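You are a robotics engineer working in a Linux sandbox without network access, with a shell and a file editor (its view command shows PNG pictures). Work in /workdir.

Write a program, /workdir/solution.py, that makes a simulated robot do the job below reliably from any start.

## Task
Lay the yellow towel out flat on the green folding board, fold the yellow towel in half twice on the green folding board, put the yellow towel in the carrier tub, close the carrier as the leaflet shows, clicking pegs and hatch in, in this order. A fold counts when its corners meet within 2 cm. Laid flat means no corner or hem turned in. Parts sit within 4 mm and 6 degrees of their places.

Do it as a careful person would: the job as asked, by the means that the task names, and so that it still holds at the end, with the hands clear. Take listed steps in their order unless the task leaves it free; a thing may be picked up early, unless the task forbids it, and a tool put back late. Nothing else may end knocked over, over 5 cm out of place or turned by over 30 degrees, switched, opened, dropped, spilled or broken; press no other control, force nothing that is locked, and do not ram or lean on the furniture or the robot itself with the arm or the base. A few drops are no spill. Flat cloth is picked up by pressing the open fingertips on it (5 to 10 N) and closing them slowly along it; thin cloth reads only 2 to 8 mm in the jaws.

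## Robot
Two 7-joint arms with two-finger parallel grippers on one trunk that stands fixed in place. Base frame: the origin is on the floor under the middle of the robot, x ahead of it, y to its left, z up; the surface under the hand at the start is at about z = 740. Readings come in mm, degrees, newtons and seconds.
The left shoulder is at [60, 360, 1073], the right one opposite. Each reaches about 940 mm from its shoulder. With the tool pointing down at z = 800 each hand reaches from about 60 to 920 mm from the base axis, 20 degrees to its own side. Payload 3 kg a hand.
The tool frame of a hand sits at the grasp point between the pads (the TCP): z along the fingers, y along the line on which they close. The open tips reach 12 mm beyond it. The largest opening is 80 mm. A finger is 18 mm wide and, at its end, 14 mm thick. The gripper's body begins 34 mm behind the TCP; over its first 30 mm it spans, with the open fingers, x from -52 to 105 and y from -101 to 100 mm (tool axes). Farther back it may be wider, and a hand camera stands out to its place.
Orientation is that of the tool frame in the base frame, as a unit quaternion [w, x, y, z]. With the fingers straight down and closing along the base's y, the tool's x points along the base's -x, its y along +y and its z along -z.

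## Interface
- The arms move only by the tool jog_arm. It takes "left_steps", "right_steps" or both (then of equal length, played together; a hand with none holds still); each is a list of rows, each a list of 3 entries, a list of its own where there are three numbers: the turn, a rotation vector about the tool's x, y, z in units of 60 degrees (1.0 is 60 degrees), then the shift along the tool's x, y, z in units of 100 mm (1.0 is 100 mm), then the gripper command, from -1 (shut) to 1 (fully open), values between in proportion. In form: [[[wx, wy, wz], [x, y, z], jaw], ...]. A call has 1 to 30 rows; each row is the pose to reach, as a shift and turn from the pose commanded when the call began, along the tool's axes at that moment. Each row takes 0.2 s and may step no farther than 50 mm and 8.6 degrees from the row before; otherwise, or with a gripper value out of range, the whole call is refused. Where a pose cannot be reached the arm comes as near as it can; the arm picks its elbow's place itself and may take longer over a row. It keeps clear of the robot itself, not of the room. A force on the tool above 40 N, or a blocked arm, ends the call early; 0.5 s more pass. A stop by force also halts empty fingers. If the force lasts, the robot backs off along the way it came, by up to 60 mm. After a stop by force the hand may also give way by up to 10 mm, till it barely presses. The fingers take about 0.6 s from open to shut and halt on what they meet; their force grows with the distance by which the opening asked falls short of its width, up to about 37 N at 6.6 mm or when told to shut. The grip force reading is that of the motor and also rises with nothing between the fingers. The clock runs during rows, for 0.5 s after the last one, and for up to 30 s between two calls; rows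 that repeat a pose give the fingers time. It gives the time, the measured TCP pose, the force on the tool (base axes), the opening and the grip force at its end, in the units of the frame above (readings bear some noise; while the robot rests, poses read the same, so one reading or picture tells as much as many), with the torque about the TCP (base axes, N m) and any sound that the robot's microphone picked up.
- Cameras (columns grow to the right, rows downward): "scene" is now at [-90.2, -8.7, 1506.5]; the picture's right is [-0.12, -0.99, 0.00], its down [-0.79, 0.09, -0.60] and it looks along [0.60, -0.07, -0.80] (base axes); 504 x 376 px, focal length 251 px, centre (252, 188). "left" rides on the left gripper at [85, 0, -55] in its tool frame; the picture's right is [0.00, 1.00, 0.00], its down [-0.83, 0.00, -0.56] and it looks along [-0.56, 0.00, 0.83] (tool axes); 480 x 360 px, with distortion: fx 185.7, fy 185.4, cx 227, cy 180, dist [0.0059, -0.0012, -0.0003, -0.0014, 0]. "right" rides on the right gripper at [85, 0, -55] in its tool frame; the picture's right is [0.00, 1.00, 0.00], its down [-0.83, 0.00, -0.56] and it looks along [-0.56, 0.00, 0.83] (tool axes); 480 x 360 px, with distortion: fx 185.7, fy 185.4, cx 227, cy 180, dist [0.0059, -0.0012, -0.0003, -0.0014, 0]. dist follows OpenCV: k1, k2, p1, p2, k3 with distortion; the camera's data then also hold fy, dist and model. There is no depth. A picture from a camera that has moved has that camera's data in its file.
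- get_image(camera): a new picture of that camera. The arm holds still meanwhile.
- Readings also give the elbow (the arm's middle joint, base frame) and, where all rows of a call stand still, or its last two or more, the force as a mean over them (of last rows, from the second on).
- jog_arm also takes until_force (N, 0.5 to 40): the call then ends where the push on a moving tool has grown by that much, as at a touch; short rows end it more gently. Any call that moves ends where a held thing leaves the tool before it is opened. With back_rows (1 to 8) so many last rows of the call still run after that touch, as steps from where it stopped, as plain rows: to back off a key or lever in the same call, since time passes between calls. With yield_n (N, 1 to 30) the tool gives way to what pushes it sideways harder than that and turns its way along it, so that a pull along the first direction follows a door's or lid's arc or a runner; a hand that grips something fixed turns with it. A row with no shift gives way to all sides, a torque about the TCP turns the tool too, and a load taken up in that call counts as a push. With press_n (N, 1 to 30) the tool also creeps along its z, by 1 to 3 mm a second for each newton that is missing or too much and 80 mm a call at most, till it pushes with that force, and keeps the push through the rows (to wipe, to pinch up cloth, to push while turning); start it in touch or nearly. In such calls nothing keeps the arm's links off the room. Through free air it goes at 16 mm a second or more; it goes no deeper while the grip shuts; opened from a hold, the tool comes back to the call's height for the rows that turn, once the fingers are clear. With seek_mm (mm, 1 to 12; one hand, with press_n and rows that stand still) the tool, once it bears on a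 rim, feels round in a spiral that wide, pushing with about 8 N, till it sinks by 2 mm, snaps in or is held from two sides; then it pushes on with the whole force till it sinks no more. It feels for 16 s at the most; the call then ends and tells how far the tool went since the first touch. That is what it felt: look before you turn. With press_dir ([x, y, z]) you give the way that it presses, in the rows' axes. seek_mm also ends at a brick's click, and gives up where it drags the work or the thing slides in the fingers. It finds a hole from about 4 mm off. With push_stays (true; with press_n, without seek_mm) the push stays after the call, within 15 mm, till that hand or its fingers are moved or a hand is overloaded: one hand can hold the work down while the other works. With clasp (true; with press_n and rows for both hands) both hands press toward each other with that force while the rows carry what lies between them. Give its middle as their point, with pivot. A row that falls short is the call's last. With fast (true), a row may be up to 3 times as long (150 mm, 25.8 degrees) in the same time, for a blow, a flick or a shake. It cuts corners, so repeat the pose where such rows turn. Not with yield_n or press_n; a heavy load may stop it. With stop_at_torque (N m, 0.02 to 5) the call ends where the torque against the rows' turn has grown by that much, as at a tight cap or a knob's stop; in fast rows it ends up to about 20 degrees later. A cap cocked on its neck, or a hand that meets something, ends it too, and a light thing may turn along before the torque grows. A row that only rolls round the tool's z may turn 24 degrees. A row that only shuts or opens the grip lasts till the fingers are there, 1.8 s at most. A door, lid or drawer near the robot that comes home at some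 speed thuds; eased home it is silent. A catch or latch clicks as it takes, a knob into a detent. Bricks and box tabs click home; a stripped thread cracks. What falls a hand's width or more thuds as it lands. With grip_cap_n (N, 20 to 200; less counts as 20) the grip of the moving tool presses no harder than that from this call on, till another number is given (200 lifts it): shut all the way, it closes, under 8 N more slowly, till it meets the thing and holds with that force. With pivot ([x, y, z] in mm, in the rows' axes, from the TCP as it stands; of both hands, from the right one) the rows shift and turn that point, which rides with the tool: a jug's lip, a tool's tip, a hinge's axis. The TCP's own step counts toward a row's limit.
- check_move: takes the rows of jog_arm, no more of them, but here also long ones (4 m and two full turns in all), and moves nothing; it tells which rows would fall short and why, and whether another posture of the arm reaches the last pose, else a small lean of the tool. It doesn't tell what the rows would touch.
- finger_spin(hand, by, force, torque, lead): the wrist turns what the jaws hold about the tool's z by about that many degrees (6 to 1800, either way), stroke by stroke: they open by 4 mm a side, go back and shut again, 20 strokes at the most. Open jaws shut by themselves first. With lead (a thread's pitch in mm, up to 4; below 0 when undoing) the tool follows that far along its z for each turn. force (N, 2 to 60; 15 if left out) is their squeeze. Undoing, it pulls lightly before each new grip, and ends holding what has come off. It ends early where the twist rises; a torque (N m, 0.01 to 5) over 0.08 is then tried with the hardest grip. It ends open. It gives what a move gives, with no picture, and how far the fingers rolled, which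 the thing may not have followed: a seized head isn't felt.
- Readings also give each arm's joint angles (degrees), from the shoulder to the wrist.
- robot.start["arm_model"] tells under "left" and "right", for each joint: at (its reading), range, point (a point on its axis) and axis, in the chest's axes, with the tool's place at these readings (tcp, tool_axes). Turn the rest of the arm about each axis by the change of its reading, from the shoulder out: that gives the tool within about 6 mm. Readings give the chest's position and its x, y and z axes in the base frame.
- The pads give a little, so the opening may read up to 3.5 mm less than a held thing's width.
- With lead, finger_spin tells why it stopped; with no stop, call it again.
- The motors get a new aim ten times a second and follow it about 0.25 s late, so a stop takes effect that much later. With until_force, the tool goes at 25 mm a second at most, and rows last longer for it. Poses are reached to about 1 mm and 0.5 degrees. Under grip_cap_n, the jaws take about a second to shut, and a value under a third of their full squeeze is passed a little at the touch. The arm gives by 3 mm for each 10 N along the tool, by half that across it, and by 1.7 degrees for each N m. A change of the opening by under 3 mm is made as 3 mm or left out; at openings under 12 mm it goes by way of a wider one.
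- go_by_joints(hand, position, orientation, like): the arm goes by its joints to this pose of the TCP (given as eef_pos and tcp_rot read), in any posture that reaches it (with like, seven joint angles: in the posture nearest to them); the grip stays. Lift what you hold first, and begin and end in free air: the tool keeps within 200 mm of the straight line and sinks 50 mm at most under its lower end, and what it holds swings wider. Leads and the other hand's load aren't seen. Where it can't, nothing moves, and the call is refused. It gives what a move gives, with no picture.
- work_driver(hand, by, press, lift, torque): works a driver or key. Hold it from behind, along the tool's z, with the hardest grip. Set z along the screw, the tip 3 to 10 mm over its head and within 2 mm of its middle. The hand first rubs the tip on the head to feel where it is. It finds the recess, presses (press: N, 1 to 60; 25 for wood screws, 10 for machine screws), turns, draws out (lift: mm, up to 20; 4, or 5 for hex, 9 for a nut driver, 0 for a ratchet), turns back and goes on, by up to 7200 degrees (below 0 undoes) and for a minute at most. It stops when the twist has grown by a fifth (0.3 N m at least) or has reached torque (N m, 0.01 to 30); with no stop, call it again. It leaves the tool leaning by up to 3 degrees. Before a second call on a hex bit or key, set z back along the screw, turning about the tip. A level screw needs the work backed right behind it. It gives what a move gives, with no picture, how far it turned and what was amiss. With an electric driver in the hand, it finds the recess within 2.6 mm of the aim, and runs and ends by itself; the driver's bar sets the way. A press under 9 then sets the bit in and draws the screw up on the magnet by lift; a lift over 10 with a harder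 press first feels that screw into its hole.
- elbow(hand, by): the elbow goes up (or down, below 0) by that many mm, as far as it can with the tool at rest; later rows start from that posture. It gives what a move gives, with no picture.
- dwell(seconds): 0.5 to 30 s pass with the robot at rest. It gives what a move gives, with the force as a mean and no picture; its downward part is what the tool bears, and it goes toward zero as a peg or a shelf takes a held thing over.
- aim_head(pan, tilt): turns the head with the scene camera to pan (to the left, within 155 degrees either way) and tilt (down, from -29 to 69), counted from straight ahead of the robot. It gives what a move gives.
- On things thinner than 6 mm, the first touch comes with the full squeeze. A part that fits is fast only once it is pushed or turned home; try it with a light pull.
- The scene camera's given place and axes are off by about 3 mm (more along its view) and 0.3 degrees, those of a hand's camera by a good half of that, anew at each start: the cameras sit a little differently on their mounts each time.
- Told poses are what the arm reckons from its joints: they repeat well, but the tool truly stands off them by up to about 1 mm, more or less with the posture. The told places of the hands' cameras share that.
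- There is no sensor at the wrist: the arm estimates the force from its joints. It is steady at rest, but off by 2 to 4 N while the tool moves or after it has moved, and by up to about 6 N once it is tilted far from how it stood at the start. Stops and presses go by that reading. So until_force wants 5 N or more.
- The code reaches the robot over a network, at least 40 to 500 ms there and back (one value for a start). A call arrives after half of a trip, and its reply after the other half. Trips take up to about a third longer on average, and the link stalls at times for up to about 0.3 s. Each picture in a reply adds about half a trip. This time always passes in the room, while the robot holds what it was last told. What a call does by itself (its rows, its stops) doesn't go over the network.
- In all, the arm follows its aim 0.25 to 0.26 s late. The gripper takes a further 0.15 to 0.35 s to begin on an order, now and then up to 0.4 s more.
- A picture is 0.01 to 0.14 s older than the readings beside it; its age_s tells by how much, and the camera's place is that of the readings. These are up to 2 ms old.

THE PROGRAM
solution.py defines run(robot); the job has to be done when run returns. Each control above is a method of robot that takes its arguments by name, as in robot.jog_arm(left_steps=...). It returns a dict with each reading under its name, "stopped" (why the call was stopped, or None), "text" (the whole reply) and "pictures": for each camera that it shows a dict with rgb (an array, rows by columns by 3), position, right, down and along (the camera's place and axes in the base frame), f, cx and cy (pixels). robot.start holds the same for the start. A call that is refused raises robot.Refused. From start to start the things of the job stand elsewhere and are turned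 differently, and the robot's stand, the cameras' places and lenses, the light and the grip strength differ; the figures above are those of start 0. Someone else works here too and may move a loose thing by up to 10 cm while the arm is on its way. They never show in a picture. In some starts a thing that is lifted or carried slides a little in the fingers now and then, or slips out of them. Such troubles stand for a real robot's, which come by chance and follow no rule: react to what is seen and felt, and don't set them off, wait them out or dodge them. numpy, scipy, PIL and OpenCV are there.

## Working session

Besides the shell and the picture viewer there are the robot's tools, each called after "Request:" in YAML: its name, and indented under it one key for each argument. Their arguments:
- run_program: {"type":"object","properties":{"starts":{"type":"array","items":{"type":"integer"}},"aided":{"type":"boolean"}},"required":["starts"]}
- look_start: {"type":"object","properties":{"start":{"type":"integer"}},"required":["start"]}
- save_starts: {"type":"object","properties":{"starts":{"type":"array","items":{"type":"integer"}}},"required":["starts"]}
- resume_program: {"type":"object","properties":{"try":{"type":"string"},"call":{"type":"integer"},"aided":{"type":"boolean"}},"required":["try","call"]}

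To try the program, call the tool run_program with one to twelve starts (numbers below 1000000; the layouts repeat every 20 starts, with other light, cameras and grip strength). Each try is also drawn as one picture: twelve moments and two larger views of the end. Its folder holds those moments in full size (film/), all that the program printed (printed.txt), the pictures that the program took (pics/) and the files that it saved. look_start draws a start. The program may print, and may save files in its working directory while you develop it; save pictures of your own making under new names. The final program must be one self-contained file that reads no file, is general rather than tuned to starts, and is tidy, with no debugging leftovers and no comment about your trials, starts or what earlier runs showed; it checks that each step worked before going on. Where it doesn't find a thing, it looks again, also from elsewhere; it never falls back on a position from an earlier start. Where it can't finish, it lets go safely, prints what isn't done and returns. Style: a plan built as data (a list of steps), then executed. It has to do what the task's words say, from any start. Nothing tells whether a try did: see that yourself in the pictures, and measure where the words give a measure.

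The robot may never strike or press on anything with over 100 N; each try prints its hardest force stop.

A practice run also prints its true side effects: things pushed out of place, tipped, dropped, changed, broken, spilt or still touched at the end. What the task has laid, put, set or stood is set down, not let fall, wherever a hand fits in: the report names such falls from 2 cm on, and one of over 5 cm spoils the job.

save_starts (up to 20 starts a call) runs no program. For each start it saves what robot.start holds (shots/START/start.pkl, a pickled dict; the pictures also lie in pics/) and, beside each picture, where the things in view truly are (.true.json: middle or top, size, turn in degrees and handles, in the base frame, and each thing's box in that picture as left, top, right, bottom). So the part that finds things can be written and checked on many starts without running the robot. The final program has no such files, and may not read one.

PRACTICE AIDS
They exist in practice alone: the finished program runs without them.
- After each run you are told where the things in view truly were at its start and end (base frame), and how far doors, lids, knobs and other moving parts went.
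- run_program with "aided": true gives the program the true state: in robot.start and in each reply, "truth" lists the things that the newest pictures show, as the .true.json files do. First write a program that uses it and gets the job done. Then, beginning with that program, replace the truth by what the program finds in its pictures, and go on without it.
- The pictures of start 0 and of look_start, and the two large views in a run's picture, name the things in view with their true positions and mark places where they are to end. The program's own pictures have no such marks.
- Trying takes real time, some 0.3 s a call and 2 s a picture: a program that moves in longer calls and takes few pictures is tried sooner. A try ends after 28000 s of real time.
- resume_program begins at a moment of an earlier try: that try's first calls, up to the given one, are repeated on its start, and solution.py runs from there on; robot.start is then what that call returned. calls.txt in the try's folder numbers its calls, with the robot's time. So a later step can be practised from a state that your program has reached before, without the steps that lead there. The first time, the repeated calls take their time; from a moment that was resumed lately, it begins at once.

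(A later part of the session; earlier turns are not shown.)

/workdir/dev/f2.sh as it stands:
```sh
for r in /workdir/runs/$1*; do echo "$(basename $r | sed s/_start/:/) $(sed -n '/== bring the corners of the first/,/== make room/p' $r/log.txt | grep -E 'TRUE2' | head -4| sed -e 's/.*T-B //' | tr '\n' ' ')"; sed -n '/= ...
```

```bash
cd /workdir; sh dev/f2.sh 060
```

```text
060:100 [[-5,4],[1,5]] [[9,12],[5,11]] 
   TL [6,8,6] TR [2,11,12] BR [-3,1,18] GAP 11.4	top 5.8 9.2 miss [3.4,2.8,0.] cr [1.6,11.8,0.]
   tub TL [12,-1,5] TR [8,2,10] BR [-3,3,21] GAP 15.5 left 13.3 
060:101 [[-6,6],[-7,11]] [[2,7],[-2,13]] 
   TL [1,8,9] TR [-3,1,12] BR [-1,-6,18] GAP 14.1	top 6.2 12.9 miss [-0.9,-1.8,0.] cr [4.1,23.2,0.]
   TL [1,12,8] TR [-3,5,12] BR [0,1,19] GAP 12.0	top 6.1 9.5 miss [-2.1,-9.8,0.] cr [3.9,17.1,0.]
   TL [0,12,8] TR [-3,5,13] BR [-6,-8,18] GAP 20.9	top 5.9 17.5 miss [3.3,-0.6,0.] cr [4.7,18.8,0.]
   TL [0,13,8] TR [-3,6,12] BR [-5,-1,18] GAP 14.9	top 6.9 14.0 miss [1.5,-6.7,0.] cr [3.5,16.2,0.]
   tub TL [15,-1,6] TR [4,1,11] BR [2,-5,21] GAP 15.0 left 12.6 
060:103 [[-6,7],[-4,8]] [[5,13],[1,13]] 
   TL [1,10,7] TR [3,11,12] BR [1,1,18] GAP 11.4	top 7.2 10.0 miss [-0.4,7.1,0.] cr [4.4,18.6,0.]
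   TL [1,10,7] TR [3,11,12] BR [2,6,19] GAP 11.4	top 7.1 4.9 miss [-1.2,3.2,0.] cr [3.6,13.2,0.]
   tub TL [15,-5,6] TR [15,-1,12] BR [8,0,18] GAP 15.8 left 12.4 
060:105 [[-12,3],[-5,6]] [[1,9],[-1,12]] 
   TL [-2,5,6] TR [7,17,11] BR [5,4,20] GAP 18.4	top 6.6 12.9 miss [-6.1,-2.7,0.] cr [3.,13.7,0.]
   tub TL [5,6,4] TR [20,-3,12] BR [13,-17,21] GAP 24.4 left 11.8 
060:106 [[-7,7],[-3,9]] [[4,9],[1,10]] 
   TL [1,7,7] TR [3,6,13] BR [1,-2,18] GAP 9.0	top 6.9 10.3 miss [0.3,1.2,0.] cr [4.5,23.8,0.]
   TL [0,9,7] TR [3,8,13] BR [1,4,19] GAP 9.0	top 7.2 5.6 miss [-0.6,-3.7,0.] cr [4.5,16.9,0.]
   tub TL [16,0,4] TR [18,-5,10] BR [20,-13,17] GAP 23.9 left 11.9 
060:107 [[-10,7],[-7,11]] [[-2,8],[-2,12]] 
   TL [-4,8,7] TR [-4,13,13] BR [-4,3,19] GAP 13.6	top 7.3 9.7 miss [-0.7,-0.,0.] cr [1.5,12.,0.]
   tub TL [10,1,5] TR [14,3,11] BR [4,-3,18] GAP 14.3 left 12.8 
060:109 [[-7,6],[-8,7]] [[4,12],[-2,13]] 
   TL [1,9,6] TR [2,15,12] BR [3,5,18] GAP 15.1	top 6.1 9.3 miss [2.,-1.2,0.] cr [1.3,13.2,0.]
   tub TL [11,-2,4] TR [14,4,9] BR [8,-4,17] GAP 14.6 right 12.2 
060:111 [[-12,5],[-4,9]] [[-3,8],[0,12]] 
   TL [-3,8,8] TR [-2,1,13] BR [-4,-5,18] GAP 13.0	top 7.2 14.2 miss [-0.3,7.2,0.] cr [6.1,24.4,0.]
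   TL [-2,11,8] TR [-2,3,13] BR [-1,3,19] GAP 11.2	top 7.5 6.5 miss [-2.3,-1.3,0.] cr [5.1,18.5,0.]
   TL [-1,15,7] TR [-2,7,13] BR [-1,7,18] GAP 15.0	top 6.8 5.5 miss [-1.9,-6.,0.] cr [3.6,16.7,0.]
   tub TL [19,0,5] TR [7,5,10] BR [14,-1,16] GAP 19.0 left 14.0 
060:115 [[-10,1],[-1,8]] [[4,8],[4,13]] 
   TL [1,5,7] TR [4,4,13] BR [-2,-5,18] GAP 10.8	top 6.0 8.8 miss [4.3,3.2,0.] cr [6.1,22.2,0.]
   TL [1,9,7] TR [3,8,13] BR [-1,3,19] GAP 9.1	top 7.0 5.7 miss [2.7,-3.6,0.] cr [3.9,17.8,0.]
   tub TL [11,0,4] TR [10,1,10] BR [12,-3,16] GAP 12.4 right 12.2 
060:122 [[-5,8],[-9,10]] [[5,11],[-5,14]] 
   TL [0,7,6] TR [2,6,13] BR [3,-3,18] GAP 10.4	top 6.1 10.7 miss [-3.3,2.8,0.] cr [-1.6,25.,0.]
   TL [-2,8,6] TR [1,9,13] BR [3,5,19] GAP 9.1	top 6.9 5.1 miss [-4.4,-4.4,0.] cr [-0.3,18.8,0.]
   tub TL [8,1,5] TR [10,-1,11] BR [7,-13,18] GAP 14.8 left 11.0 
060:94 [[-12,7],[-4,9]] [[0,10],[0,11]] 
   TL [-1,10,5] TR [-2,14,12] BR [-7,4,18] GAP 14.1	top 8.3 10.4 miss [3.4,-1.,0.] cr [1.6,11.6,0.]
   tub TL [11,4,4] TR [16,6,9] BR [7,2,16] GAP 17.1 left 13.3 
060:97 [[-8,5],[-1,8]] [[6,10],[3,12]] 
   TL [4,9,5] TR [3,14,11] BR [-4,4,18] GAP 14.3	top 7.3 9.5 miss [4.1,-2.9,0.] cr [1.7,11.,0.]
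   tub TL [10,-2,3] TR [14,4,8] BR [5,1,15] GAP 14.6 left 13.3 
```

```bash
cd /workdir/dev; ls; wc -l p*.py; cat build.sh; cat d6.py; cat d13.py
```

```text
base0.py
build.sh
d1.py
d10.py
d11.py
d12.py
d13.py
d2.py
d3.py
d4.py
d5.py
d6.py
d7.py
d8.py
d9.py
devtail.py
ds.py
dv.py
e1.py
e2.py
e3.py
e4.py
e5.py
e6.py
e7.py
e8.py
e9.py
ed.py
f2.sh
k.py
last.sh
lg.sh
m1.py
m2.py
m3.py
mont.py
old_p6.txt
old_p6_crease.txt
old_p6_straddle.txt
old_stow.txt
p0_head.py
p1_geometry.py
p2_camera.py
p3_arm.py
p4_robot.py
p5_find.py
p6_towel.py
p7_parts.py
p8_plan.py
sec.sh
st.sh
st2.sh
sv.py
t1.py
t10.py
t11.py
t12.py
t13.py
t14.py
t15.py
t16.py
t17.py
t18.py
t19.py
t2.py
t20.py
t21.py
t22.py
t23.py
t24.py
t25.py
t26.py
t27.py
t28.py
t29.py
t3.py
t30.py
t31.py
t32.py
t33.py
t34.py
t35.py
t36.py
t37.py
t38.py
t39.py
t4.py
t40.py
t41.py
t42.py
t43.py
t44.py
t45.py
t46.py
t47.py
t48.py
t5.py
t50.py
t51.py
t52.py
t53.py
t54.py
t55.py
t56.py
t57.py
t58.py
t59.py
t6.py
t60.py
t61.py
t62.py
t63.py
t64.py
t65.py
t66.py
t67.py
t68.py
t69.py
t7.py
t70.py
t71.py
t72.py
t73.py
t74.py
t75.py
t76.py
t77.py
t8.py
t9.py
tl.sh
v1.py
var.sh
vt.py
zv.py
    76 p0_head.py
    85 p1_geometry.py
   219 p2_camera.py
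   128 p3_arm.py
   254 p4_robot.py
   278 p5_find.py
   517 p6_towel.py
   371 p7_parts.py
    85 p8_plan.py
  2013 total
cd /workdir/dev; cat p0_head.py p1_geometry.py p2_camera.py p3_arm.py p4_robot.py p5_find.py $(ls p[6-9]*.py 2>/dev/null) > k.py
[ -n "$1" ] && cat k.py devtail.py $1 > ../solution.py
printf '\ndef log(*a): print(*[np.round(x,1) if isinstance(x,(float,np.ndarray)) else x for x in a])\n' >> k.py
def run(robot):
    robot = Spy(robot); job = Job(robot)
    left = job.execute(PLAN)
    if left and len(left) > 6:
        log('NOT DONE', left[0].words); left = job.execute(PLAN[-6:])
    log('END', robot.n, robot.last['time'], [s.words for s in left])
    print(len(left), 'steps left')
def run(robot):
    robot = Spy(robot); job = Job(robot)
    left = job.execute(PLAN[:9])
    log('END', robot.n, robot.last['time'], [s.words for s in left])
    print(len(left), 'steps left')
```

```bash
cd /workdir/dev; cat p6_towel.py
```

```text
# ---------------------------------------------------------------- the towel

LONG, WIDE, LAYER = 356.0, 258.0, 3.7
STRIPE, STRIPE_PITCH = 16.0, 60.0
WHITE_HEM, YELLOW_HEM = -5.0, 7.0
OVERHANGS, UPPER_LEFT = (15.0, 7.0), 13.0
BITE, WIDE_BITE, ALL_LAYERS = 62.0, 76.0, 11.0

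V = dict(grasp=54, near=5, back=55, slack=14, arc=108)
End = collections.namedtuple('End', 'corner ahead inside')


def tip(points, direction):
    """The corner of a patch that juts out farthest in a direction."""
    depths = points @ direction
    return points[depths > depths.max() - 4].mean(0) + 2.5 * direction


class Outline:
    """The towel from above. Sides: near, right, far, left; corner i begins side i, counter-clockwise."""

    def __init__(self, picture, name, base, z):
        """name and base are the name and the frame of the dark thing on which the towel lies."""
        steps = np.arange(-320.0, 320.0)
        local = lattice(steps, steps, [z - base[2, 3]]).reshape(len(steps), len(steps), 3)
        grid = carry(base, local)
        ground = picture.colour('green' if name == 'board' else 'blue')
        ground, yellow, red, warmth = (picture.sample(layer, grid) for layer in
                                       (ground, picture.colour('yellow'), picture.rgb[..., 0], picture.chroma @ [1, -1]))
        ground = (ground > 0.6) & (np.abs(local[..., :2]) < np.add(SHAPES[name][0][1][:2], 20)).all(-1)
        ground, core = (cv2.morphologyEx(mask.astype(np.uint8), cv2.MORPH_OPEN, np.ones((4, 4)))
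                        for mask in (ground, yellow > 0.62))
        if min(core.sum(), ground.sum()) < 4000:
            raise Trouble(f'the towel is not to be seen on the {name}')
        ground = cv2.erode(cv2.fillConvexPoly(ground, cv2.convexHull(cv2.findNonZero(ground)), 1), np.ones((5, 5)))
        red = np.nan_to_num(red)
        red *= cv2.blur(core.astype(np.float32), (91, 91)) / (cv2.blur(red * core, (91, 91)) + 1e-3)
        beside = (cv2.dilate(core, np.ones((53, 1))) > 0) & (warmth > 0.09) & (np.abs(yellow - 0.36) > 0.09)
        cloth = (core > 0) | (red > 0.68) & (beside | (ground > 0))
        cloth = cv2.morphologyEx(cloth.astype(np.uint8), cv2.MORPH_OPEN, np.ones((3, 7)))
        _, labels = cv2.connectedComponents(cv2.morphologyEx(cloth, cv2.MORPH_CLOSE, np.ones((9, 7))))
        mask = (labels == np.bincount(labels[core > 0]).argmax()).astype(np.uint8)
        rim = tuple(max(cv2.findContours(mask, cv2.RETR_EXTERNAL, cv2.CHAIN_APPROX_NONE)[0], key=len)[:, 0, ::-1].T)
        self.eye = picture.position
        self.points, self.yellow, self.rim = grid[mask > 0], core[mask > 0] > 0, grid[rim]
        self.hidden = (cv2.dilate(np.isnan(yellow).astype(np.uint8), np.ones((7, 7)))[rim] > 0).mean()
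        shade = cv2.morphologyEx(cv2.blur(red, (5, 5)), cv2.MORPH_BLACKHAT, np.ones((1, 31)))
        shade = np.clip(shade - 0.08, 1e-6, None) * cv2.erode(mask, np.ones((15, 15)))
        self.ridge = np.tensordot(shade, grid, 2) / max(shade.sum(), 1e-9)
        yaw = heading(base[:, 0])
        yaw += wrap(cv2.minAreaRect(self.rim[:, :2].astype(np.float32))[2] - yaw, 90)
        self.normals = np.array([toward(yaw + 180 + 90 * side) for side in range(4)])
        self.ahead, self.left = self.normals[2:]
        self.diagonals = unit(self.normals + np.roll(self.normals, 1, 0))
        self.corners = np.array([tip(self.points, diagonal) for diagonal in self.diagonals])
        self.blunt = (self.points @ self.diagonals.T > (self.corners * self.diagonals).sum(1) - 20).sum(0) / 400
        self.centre = at_height((self.rim @ self.normals.T).max(0) @ self.normals / 2, z)

    def lengths(self):
        return np.linalg.norm(np.roll(self.corners, -1, 0) - self.corners, axis=1)

    def folds(self):
        """How often the towel is folded, by its size; 0 also where it is in disorder."""
        fits = [np.abs(self.lengths() - np.tile([LONG / folds, WIDE / 2], 2)).max() < 45 for folds in (1, 2)]
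        return fits.index(True) + 1 if any(fits) else 0

    def along(self, side, share):
        return self.corners[side] * (1 - share) + self.corners[(side + 1) % 4] * share

    def raised(self, points, z):
        """Where points truly are if they lie at that height."""
        return self.eye + (points - self.eye) * (z - self.eye[2]) / (self.centre[2] - self.eye[2])

    def flap(self):
        """For a corner that is turned in: where it lies and where it belongs. None if there is none."""
        corner = self.blunt.argmax()
        neighbour, way = self.corners[3 - corner], self.normals[0 if corner < 2 else 2]
        offsets = self.rim - neighbour
        side = offsets[(np.abs(offsets @ way - 55) < 35) & (np.abs(offsets @ self.left) < 25)]
        slope = np.polyfit(side @ way, side @ self.left, 1)[0] if len(side) > 30 else 0
        proper = neighbour + WIDE * unit(way + slope * self.left)
        distances = np.linalg.norm(self.raised(self.rim, BOARD_TOP + 11) - proper, axis=1)
        if self.blunt[corner] < 1.7 or distances.min() < 22:
            return None
        inward = unit(self.rim[distances < distances.min() + 6].mean(0) - proper)
        return proper + (2 * distances.min() - 14) * inward, proper

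    def misplacement(self, side):
        """How the two corners of a side would have to move to make a true rectangle with the opposite side."""
        ends, across = self.corners[[side, side - 3]], self.corners[[side - 1, side - 2]]
        return across + (WIDE, LONG)[side % 2] * np.cross(unit(across[1] - across[0]), Z) - ends

    def end(self, end, hem, z):
        """The top layer at the left (0) or right (1) near corner, by its stripes; hem is where its first one begins.

        Gives its corner, and how far that lies ahead of and inside the layer under it.
        """
        out = self.normals[3 - 2 * end]
        depths, inside = self.points @ self.ahead, (self.corners[end] - self.points) @ out

        def matches(edge, chosen, depth):
            behind = depths[chosen] - edge
            return ((behind - hem) % STRIPE_PITCH < STRIPE) != self.yellow[chosen], (behind > 1) & (behind < depth)

        strip, near = (inside > 20) & (inside < 38), inside < 38
        edge = max(depths[strip].min() + np.arange(-6, 40, 0.5),
                   key=lambda edge: np.logical_and(*matches(edge, strip, 90)).sum())
        agree, band = matches(edge, near, 33)
        columns = np.histogram(inside[near][agree & band], np.arange(-12, 39, 2))[0]
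        top = 38 - 2 * np.clip(columns / 32 - 1, 0, 0.7).sum() / 0.7
        outer = 38 - band.sum() / 32
        corner = self.corners[end] + (edge - self.corners[end] @ self.ahead) * self.ahead - top * out
        corner, shown = self.raised(corner, z), edge - np.percentile(depths[near & self.yellow], 0.5) + 4
        widths = np.histogram(depths[near] - edge, np.arange(0, 62, 2))[0] / 2
        notches = np.convolve(widths, [0.5, 0.5, 0, -0.5, -0.5], 'valid')
        if end and shown <= 0 and notches.max() > 4 and notches.argmax() > 1:
            return End(corner, -2.0 * notches.argmax() - 4, notches.max() + 3)
        hidden = 0.0 if depths[strip].max() - edge < WIDE / 2 + 10 else -26.0
        return End(corner, shown if shown > 0 else hidden, (self.corners[end] - corner) @ out - outer)

    def crease_ends(self):
        """After two folds, the far left corners: the upper half is yellow there, the lower one white."""
        depths, outs = self.points @ self.ahead, self.points @ self.left
        far = np.percentile(depths[(outs > outs.max() - 70) & self.yellow], 99.5)
        upper = min(outs[self.yellow & (np.abs(far - back - depths) < 1.5)].max() for back in range(6, 30, 3))
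        sliver = outs > upper + 4
        lower = outs[depths > far - 25].max()
        corners = ((far + 3, upper, 34), (np.percentile(depths[sliver], 99.5) if lower > upper + 8 else far - 3, lower, 13))
        return [self.raised(at_height(depth * self.ahead + out * self.left, self.centre[2]), BOARD_TOP + height)
                for depth, out, height in corners]


def arc(start, end, height, count):
    return [start + (end - start) * (1 - np.cos(angle)) / 2 + height * np.sin(angle) * Z
            for angle in np.linspace(0, np.pi, count + 1)[1:]]


def lay(start, way, drop, count):
    """Points along which hanging cloth is drawn out as it is lowered."""
    return [start + way * (share + np.sin(share * np.pi / 2)) / 2 - drop * share * Z
            for share in np.linspace(0, 1, count + 1)[1:]]


class Towel:
    """Smoothing, folding and stowing the towel."""

    def __init__(self, hands, eyes):
        self.hands, self.eyes, self.things = hands, eyes, hands.things
        self.place = self.shape = self.ends = self.aim = None
        self.bite = BITE

    def look(self, layers, base='board'):
        """The outline from straight above, with nothing of it behind the fingers."""
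        z = (BOARD_TOP if base == 'board' else TABLE + 4) + LAYER * layers
        for attempt in range(3):
            place, self.place = self.things[base][:3, 3] if self.place is None else self.place, None
            height = {1: 290, 2: 220, 4: 200}[layers] + 40 * attempt
            views = []
            for lean in (16, 23, 30):
                rotation = tool(0, lean - CAMERA_LEAN)
                eye = at_height(place, z + height) - 1.3 * height * np.tan(np.radians(lean - 14)) * X
                views.append(frame(eye - rotation @ CAMERA_AT, rotation))
            hand, number, angles = self.hands.choose(HANDS, [[view] for view in views], OPEN, np.arange(3) / 3)
            self.hands.travel(hand, views[number], angles, OPEN)
            picture = self.eyes.take(hand)
            self.eyes.find(picture, base)
            shape = self.shape = Outline(picture, base, self.things[base], z)
            self.place = shape.centre
            log('SHAPE', shape.corners[:, :2].round().astype(int), 'len', shape.lengths().round().astype(int), 'blunt', shape.blunt, 'hid', shape.hidden * 100, 'area', len(shape.points) / 1000)
            self.eyes.robot.towel()
            if shape.hidden < 0.02:
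                return shape
        raise Trouble('the towel cannot be seen whole')

    def postures(self, hands, points, closing, opening, **options):
        """Choose the hand and how it faces for work along some points, with the jaws closing that way (or any)."""
        yaws = range(-135, 181, 45) if closing is None else heading(closing) + np.array([-90, 90])
        choices = lattice(yaws, (0, -12, 12, -24, 24))
        turns = [tool(yaw, lean) for yaw, lean in choices]
        courses = [[frame(point, rotation) for point in [points[0] + 45 * Z, *points]] for rotation in turns]
        hand, number, angles = self.hands.choose(hands, courses, opening, np.abs(choices[:, 1]) / 8)
        self.hands.travel(hand, courses[number][0], angles, opening, **options)
        return hand, turns[number]

    def press(self, poses, force):
        """Put the open fingertips on the cloth."""
        if self.hands.through({hand: [shifted(pose, 4 * Z)] for hand, pose in poses.items()}, step=14):
            raise Trouble('something is in the way above the towel')
        self.hands.follow({hand: [(self.hands.pose(hand), self.hands.grip[hand])] * 6 for hand in poses}, press_n=force)

    def gather(self, paths, force):
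        """Shut the jaws along the cloth; a stop on the way only means that the cloth gave."""
        for _ in range(5):
            if not self.hands.follow(paths, press_n=force):
                return
            widest = max(self.hands.opening(hand) for hand in paths)
            for hand, path in paths.items():
                path = [row for row in path if row[1] < widest - 1] or path[-3:]
                paths[hand] = [(shifted(pose, (self.hands.pose(hand) - path[0][0])[2, 3] * Z), opening)
                               for pose, opening in path]

    def pinch(self, poses, force):
        self.press(poses, force)
        openings = [*np.arange(self.hands.grip[next(iter(poses))] - 3.5, 0, -3.5), 0, 0, 0, 0]
        self.gather({hand: [(self.hands.pose(hand), opening) for opening in openings] for hand in poses}, force)

    def check_hold(self, hands, least):
        if any(self.hands.opening(hand) < least for hand in hands):
            raise Trouble('the towel is not in the jaws')

    def sweep(self, ways):
        """Carry cloth through points, one row for each."""
        stopped = self.hands.follow({hand: [(frame(point, rotation), 0) for point in points]
                                     for hand, (points, rotation) in ways.items()})
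        if stopped:
            raise Trouble(f'with the towel, the hand was {stopped}')

    def let_go(self, hands, openings, away=0.0):
        self.hands.jaws(hands, *openings)
        self.hands.through({hand: [shifted(self.hands.pose(hand), away + rise * Z) for rise in (30, 70)]
                            for hand in hands}, step=15)

    def drag(self, ways, opening, layers):
        """Slide the top layer under the fingertips; each way is a start, a shift and how the jaws lie."""
        poses, shifts = {}, {}
        for hands, (start, shift, closing) in ways.items():
            start = at_height(start, BOARD_TOP + layers * LAYER + TIP)
            hand, rotation = self.postures(hands, [start, start + shift], closing, opening, alone=len(ways) == 1)
            poses[hand], shifts[hand] = frame(start, rotation), shift
        self.press(poses, 6)
        self.hands.through({hand: [shifted(self.hands.pose(hand), shifts[hand])] for hand in poses}, step=5, press_n=6)
        self.hands.through({hand: [shifted(self.hands.pose(hand), 45 * Z)] for hand in poses}, step=15)

    def pull(self, shape, side, shift):
        """Drag a side by its middle; the first part of the way only takes up slack."""
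        out = shape.normals[side]
        log('PULL', side, shift)
        self.drag({HANDS: (shape.along(side, 0.5) - 14 * out, shift + 5 * out, np.cross(Z, out))}, OPEN, 1)

    def turn_out(self, point, proper):
        """Pinch a corner that is turned in and lay it in its place."""
        out = unit(proper - point)
        start = at_height(point + 12.5 * out, BOARD_TOP + 2 * LAYER + TIP)
        way = proper - point - 33 * out
        log('FLAP', point, proper)
        hand, rotation = self.postures(HANDS, [start, start + way + 10 * Z], out, 34)
        self.pinch({hand: frame(start, rotation)}, 6)
        start = self.hands.pose(hand)[:3, 3]
        if self.hands.opening(hand) > 1.2:
            rises = ((0, 25), (0.5, 55), (1, 10))
            self.hands.through({hand: [frame(start + share * way + rise * Z, rotation) for share, rise in rises]}, step=15)
        self.let_go([hand], [40] * 4, 10 * out)

    def iron(self, shape, corner):
        """Stroke a corner outward just above the cloth, and press out the kink that the pinch has left."""
        out = shape.diagonals[corner]
        start, end = (at_height(shape.corners[corner] - inset * out, BOARD_TOP + LAYER + TIP + 2) for inset in (50, 15))
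< truncated lines 260-262 >
...({hand: [frame(end, rotation)]}, step=6)
        self.hands.jaws([hand], *[0] * 8, press_n=6)
        self.hands.through({hand: [shifted(self.hands.pose(hand), 45 * Z)]}, step=15, opening=12)

    def smooth(self, shape, short):
        """Draw out the rucks across a side that falls short of its length, toward the end that they are nearer."""
        side = short.argmax()
        end = max((side - 1) % 4, (side + 1) % 4, key=lambda end: (shape.ridge - shape.centre) @ shape.normals[end])
        if short[side - 2] > 18:
            return self.pull(shape, end, min(shape.misplacement(end), key=np.linalg.norm))
        end = max((side - 1) % 4, (side + 1) % 4, key=lambda end: self.lag(shape, side, end))
        corner = end if end == (side + 1) % 4 else side
        log('CORNER', corner, end, short[side])
        self.drag({HANDS: (shape.corners[corner] - 36 * shape.diagonals[corner],
                           short[side] * shape.normals[end], None)}, 8, 1)

    def lag(self, shape, side, end):
        """How far the corner between a side and an end lags behind the rest of that end."""
        corner = end if end == (side + 1) % 4 else side
        return np.percentile(shape.rim @ shape.normals[end], 96) - shape.corners[corner] @ shape.normals[end]

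    def lay_flat(self):
        pinched = set()
        for _ in range(12):
            shape = self.look(1)
            if shape.folds():
                return
            if len(shape.points) < 0.55 * LONG * WIDE:
                raise Trouble('the towel lies in a heap')
            flap, short = shape.flap(), np.array([LONG, WIDE, LONG, WIDE]) - shape.lengths()
            local = carry(np.linalg.inv(self.things['board']), shape.corners)[:, :2]
            room = np.array(SHAPES['board'][0][1][:2])
            inward = np.clip(-room - local.min(0), 0, None) - np.clip(local.max(0) - room, 0, None)
            if flap:
                self.turn_out(*flap)
                pinched.add(shape.blunt.argmax())
            elif pinched:
                self.iron(shape, pinched.pop())
            elif short.max() > 9:
                self.smooth(shape, short)
            elif np.abs(inward).max() > 10:
                shift = self.things['board'][:3, :2] @ inward
                self.pull(shape, (shape.normals @ shift).argmax(), shift)
            else:
                return
        raise Trouble('the towel does not come to lie flat')

    def end_poses(self, edge, inward, rotation, layers, wide, most):
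        """The closing of a grasp over an edge: the inner finger pins the stack, the outer one shoves from the board."""
        thick, side = layers * LAYER + 0.2, np.sign(rotation[:, 1] @ inward)
        inner = at_height(edge + (wide - 9) * inward, BOARD_TOP + thick)
        rows = []
        for opening in [*np.arange(wide, 0, -3.5), 0, 0, 0]:
            gap = max(opening, 16 + 2 * layers)
            rolled = turn(np.cross(inward, Z), min(most, np.degrees(np.arcsin(thick / (gap + 14))))) @ rotation
            rows.append((frame(inner - rolled @ [0, side * gap / 2, TIP], rolled), opening))
        return rows

    def take_edge(self, hands, edge, inward, layers, wide, most, sequels):
        """Grasp all layers at an edge; sequels gives, for a way of facing, the courses that the hand may take next."""
        choices = []
        for lean, side in lattice((0, -8, 8), (-90, 90)):
            rotation = tool(heading(inward) + side, lean)
            rows = self.end_poses(edge, inward, rotation, layers, wide, most)
            grasp = [shifted(rows[at][0], lift * Z) for at, lift in ((0, 50), (0, 4), (-1, 4))]
            choices += [([*grasp, *sequel], abs(lean) / 5, rows, rotation) for sequel in sequels(rotation)]
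        courses, prices, _, _ = zip(*choices)
        hand, number, angles = self.hands.choose(hands, courses, 40, np.array(prices))
        course, _, rows, rotation = choices[number]
        self.hands.travel(hand, course[0], angles, wide)
        self.press({hand: rows[0][0]}, 7)
        sunk = (self.hands.pose(hand) - rows[0][0])[2, 3] * Z
        self.gather({hand: [(shifted(pose, sunk), opening) for pose, opening in rows[1:]]}, 7)
        self.check_hold([hand], 1.5 * layers)
        return hand, rotation, course[3:]

    def fold_once(self):
        """Lift the towel by its long middle line with both hands, and lay the two hanging halves down together."""
        shape = self.shape
        if shape.folds():
            return
        board, ahead, left = self.things['board'], shape.ahead, shape.left
        points = {LEFT: shape.along(3, 0.5) - 28 * left, RIGHT: shape.along(1, 0.5) + 28 * left}
        points = {hand: at_height(point, BOARD_TOP + LAYER + TIP) for hand, point in points.items()}
        move = at_height(carry(board, [np.clip(550 - board[0, 3], 40, 100), 24, 0]) - shape.centre, 0)
        turns = {hand: self.postures([hand], [point, point + move + 6 * Z], ahead, 44, alone=False)[1]
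                 for hand, point in points.items()}
        self.pinch({hand: frame(point, turns[hand]) for hand, point in points.items()}, 7)
        self.check_hold(HANDS, 3)
        ways = {}
        for hand, point in points.items():
            start = self.hands.pose(hand)[:3, 3]
            top = at_height(point + move - 138 * ahead + 1.5 * SIDE[hand] * left, BOARD_TOP + TIP + 142)
            touched = top + 35 * ahead - 29 * Z
            ways[hand] = ([*np.linspace(start, start + 142 * Z, 8)[1:], *np.linspace(start + 142 * Z, top, 7)[1:],
                           *np.linspace(top, touched, 5)[1:], *lay(touched, 110 * ahead, 103, 14)], turns[hand])
        self.sweep(ways)
        self.let_go(HANDS, (12, 24, 36, 36, 36))
        self.place = shape.centre + move - WIDE / 4 * ahead

    def even_up(self):
        """Slide the corners of the upper layer onto those of the lower one.

        The upper layer will be the inner one of the next fold and come out too long; half of that is shared out now.
        """
        for attempt in range(7):
            shape = self.look(2)
            if not shape.folds():
                raise Trouble('the towel has not been folded')
            if shape.folds() == 2:
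                return
            ends = self.ends = [shape.end(end, WHITE_HEM, BOARD_TOP + z) for end, z in enumerate((18, 9.5))]
            log('LAYERS', *[x for end in ends for x in (end.corner[:2], end.ahead, end.inside)])
            aheads = [-end.ahead if abs(end.ahead) > 9 + attempt else 0 if attempt or end.ahead > 0 else overhang
                      for end, overhang in zip(ends, OVERHANGS)]
            across = 0 if abs(ends[1].ahead) > 14 else UPPER_LEFT - ends[1].inside
            if abs(across) < 3 + attempt and not any(aheads):
                return
            self.drag({(hand,): (end.corner + 30 * shape.ahead - 26 * SIDE[hand] * shape.left,
                                 1.08 * (across * shape.left + ahead * shape.ahead), shape.ahead)
                       for hand, end, ahead in zip(HANDS, ends, aheads)}, 16, 2)
        raise Trouble('the corners of the first fold do not meet')

    def right_edge(self):
        """Where the once-folded towel is taken for the second fold."""
        corner = self.ends[1].corner - self.ends[1].inside * self.shape.left
        return corner + V['grasp'] * unit(at_height(self.shape.corners[2] - corner, 0))

    def in_the_way(self):
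        """The things that the hand would meet when it takes the right end."""
        if self.shape.folds() == 2:
            return []
        rows = self.end_poses(self.right_edge(), self.shape.left, tool(heading(self.shape.ahead)), 2, 60, 13)
        balls = posed(hand_balls(40), [pose for pose, _ in rows])
        return [name for name, pose in self.things.items() if name != 'board'
                and clearance(balls, [box(pose, *corners) for corners in SHAPES[kind_of(name)]]).min() < 8]

    def fold_twice(self):
        """Take both layers at the right end, and lay that end on the left one."""
        if self.shape.folds() == 2:
            return
        hands, (left, right), edge = self.hands, self.ends, self.right_edge()
        inward = unit(at_height(left.corner - right.corner, 0))
        ahead = np.cross(inward, Z)
        self.aim = left.corner - left.ahead / 2 * ahead - 2 * inward
        goal = at_height(self.aim + (V['grasp'] - V['near']) * ahead - V['back'] * inward, BOARD_TOP + 36)
        log('AIM', left.corner[:2], left.ahead, self.aim[:2])
        hand, rotation, _ = self.take_edge([RIGHT], edge, inward, 2, 60, 13, lambda rotation: [[frame(goal, rotation)]])
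        start = hands.pose(hand)[:3, 3] + 18 * Z + V['slack'] * inward
        hands.move(hand, frame(start, rotation), step=5)
        self.check_hold([hand], 5)
        self.sweep({hand: (arc(start, goal, V['arc'], 24), rotation)})
        self.let_go([hand], (20, 35, 45, 45, 45))
        self.place = self.aim + WIDE / 4 * ahead - LONG / 4 * inward

    def match_corners(self):
        """See that both corners of the upper half lie on those under them, and slide them there if they do not."""
        for attempt in range(6):
            shape = self.look(4)
            if shape.folds() != 2:
                raise Trouble('the towel has not been folded twice')
            upper, lower = shape.crease_ends()
            top = shape.end(0, YELLOW_HEM, BOARD_TOP + 22)
            short, miss = at_height(lower - upper, 0), at_height(self.aim - top.corner, 0)
            moved_whole = np.linalg.norm(miss) > 35 and np.linalg.norm(short) < 15
            log('TOP', *top, 'miss', miss, 'crease', upper, short)
            if np.linalg.norm(short) > 18 and miss @ shape.left > -3 and attempt < 3:
                shift = short - np.clip(short @ shape.ahead, -3, 6) * shape.ahead - 9 * shape.left
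                self.drag({HANDS: (upper - 23 * shape.ahead - 34 * shape.left, shift, shape.left)}, 8, 5)
            elif np.linalg.norm(miss) > 7 + attempt and not moved_whole:
                start = top.corner + 40 * shape.ahead - 36 * shape.left
                self.drag({HANDS: (start, miss + 2 * unit(miss), shape.ahead)}, 16, 4)
            else:
                return
        raise Trouble('the corners of the second fold do not meet')

    def stow(self):
        """Take all layers near their open corner, and draw the hanging towel out on the floor of the tub."""
        hands, tub = self.hands, self.eyes.look('tub')
        shape = self.look(4)
        inward, edge = shape.ahead, shape.along(0, 0.28)
        edge = edge + ((shape.rim - edge)[np.abs((shape.rim - edge) @ shape.left) < 12] @ inward).min() * inward
        edge = shape.raised(edge, BOARD_TOP + 12)
        held = at_height(edge + (self.bite - 18) * inward, TABLE + 37)
        hang = ((shape.corners - held) @ inward).max() + 8
        lifted = held + 0.5 * hang * inward + (hang + 90) * Z

        def sequels(rotation):
            for spin in (-90, 90):
                quarter = turn(Z, heading(tub[:, 0]) + spin - heading(inward))
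                middle = tub[:3, 3] + quarter @ shape.left * (shape.left @ (held - shape.centre) - 10)
                end = at_height(middle - 24 * quarter @ inward, held[2])
                top = at_height(middle + 67 * quarter @ inward, TABLE + TIP + 22 + hang)
                yield [frame(lifted, rotation), frame(top + 60 * Z, quarter @ rotation), frame(end + 50 * Z, quarter @ rotation)]

        hand, rotation, course = self.take_edge(HANDS, edge, inward, 4, self.bite, 20, sequels)
        if hands.opening(hand) < ALL_LAYERS and self.bite < WIDE_BITE:
            self.bite = WIDE_BITE
            raise Trouble('a layer is missing from the jaws')
        lifted, top, end = (shifted(pose, -lift * Z) for pose, lift in zip(course, (0, 60, 50)))
        log('STOW', hang, top[:3, 3], end[:3, 3], hand, hands.opening(hand)); self.snap(hand, 'shut')
        start = hands.pose(hand)[:3, 3]
        hands.move(hand, *(frame(start + (lifted[:3, 3] - start) * [along, along, up], rotation)
                           for along, up in ((0.05, 0.13), (0.43, 0.4), (0.8, 0.65), (1, 1))), step=12, within=15)
        self.check_hold([hand], 5)
        hands.move(hand, shifted(top, 60 * Z), step=20, hold=3, within=15)
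        change = self.eyes.shift_of('tub')
        log('SHIFT', change[:2, 3])
        top, end = change @ top, change @ end
        hands.move(hand, shifted(top, 60 * Z), top, step=12, within=15)
        first, last = top[:3, 3], end[:3, 3]
        touched = first + 0.25 * at_height(last - first, 0) - 0.2 * hang * Z
        points = [*np.linspace(first, touched, 6)[1:], *lay(touched, at_height(last - touched, 0), (touched - last)[2], 14)]
        self.sweep({hand: (points, end[:3, :3])})
        self.snap(hand, 'laid')
        back = unit(at_height(first - last, 0))
        hands.follow({hand: [(shifted(end, back * (opening - 12) / 4), opening) for opening in (25, 35, 45, 50, 50, 50)]})
        self.let_go([hand], [50])
        self.snap(hand, 'free')
        self.place = self.things['tub'][:3, 3]

    def snap(self, hand, tag):
        self.eyes.robot.get_image(camera=hand); log('SNAP', tag); self.eyes.robot.towel()

    def tuck_in(self):
        """See that nothing of the towel lies on the rim of the tub, and push in what does."""
        *half, rim = SHAPES['tub'][0][1]
        inside = np.array([half[0] - 8, half[1] - 8, rim])
        for _ in range(4):
            shape = self.look(4, 'tub')
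            tub = self.things['tub']
            local = carry(np.linalg.inv(tub), shape.raised(shape.points[shape.yellow], TABLE + rim))
            over = (local - np.clip(local, -inside, inside)) * [1, 1, 0]
            depths = np.linalg.norm(over, axis=1)
            log('INTUB', np.abs(local[:, :2]).max(0))
            if (depths > 0).sum() < 60:
                return
            if (depths > 0).mean() > 0.5:
                break
            out, middle = tub[:3, :3] @ unit(over.mean(0)), carry(tub, local[depths > 0].mean(0)) + (TIP + 5) * Z
            start, end = middle + (depths.max() + 16) * out, middle - (depths.max() / 2 + 36) * out
            hand, rotation = self.postures(HANDS, [start, end], np.cross(Z, out), 16)
            self.hands.through({hand: [frame(start, rotation), frame(end, rotation)]}, step=8, until_force=8)
            self.hands.through({hand: [shifted(self.hands.pose(hand), 45 * Z)]}, step=15)
        raise Trouble('the towel does not lie in the tub')

    def release(self):
        """Lower what cloth a hand still holds, and open it."""
        hands = self.hands
        shut = [hand for hand in hands.free() if hands.grip[hand] < 10]
        holding = [hand for hand in shut if hands.opening(hand) > 1.2]
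        if holding:
            hands.through({hand: [shifted(hands.pose(hand), min(BOARD_TOP + 36 - hands.pose(hand)[2, 3], 0) * Z)]
                           for hand in holding}, step=6, until_force=8)
        if shut:
            self.let_go(shut, (15, 30, 40, 40))
```

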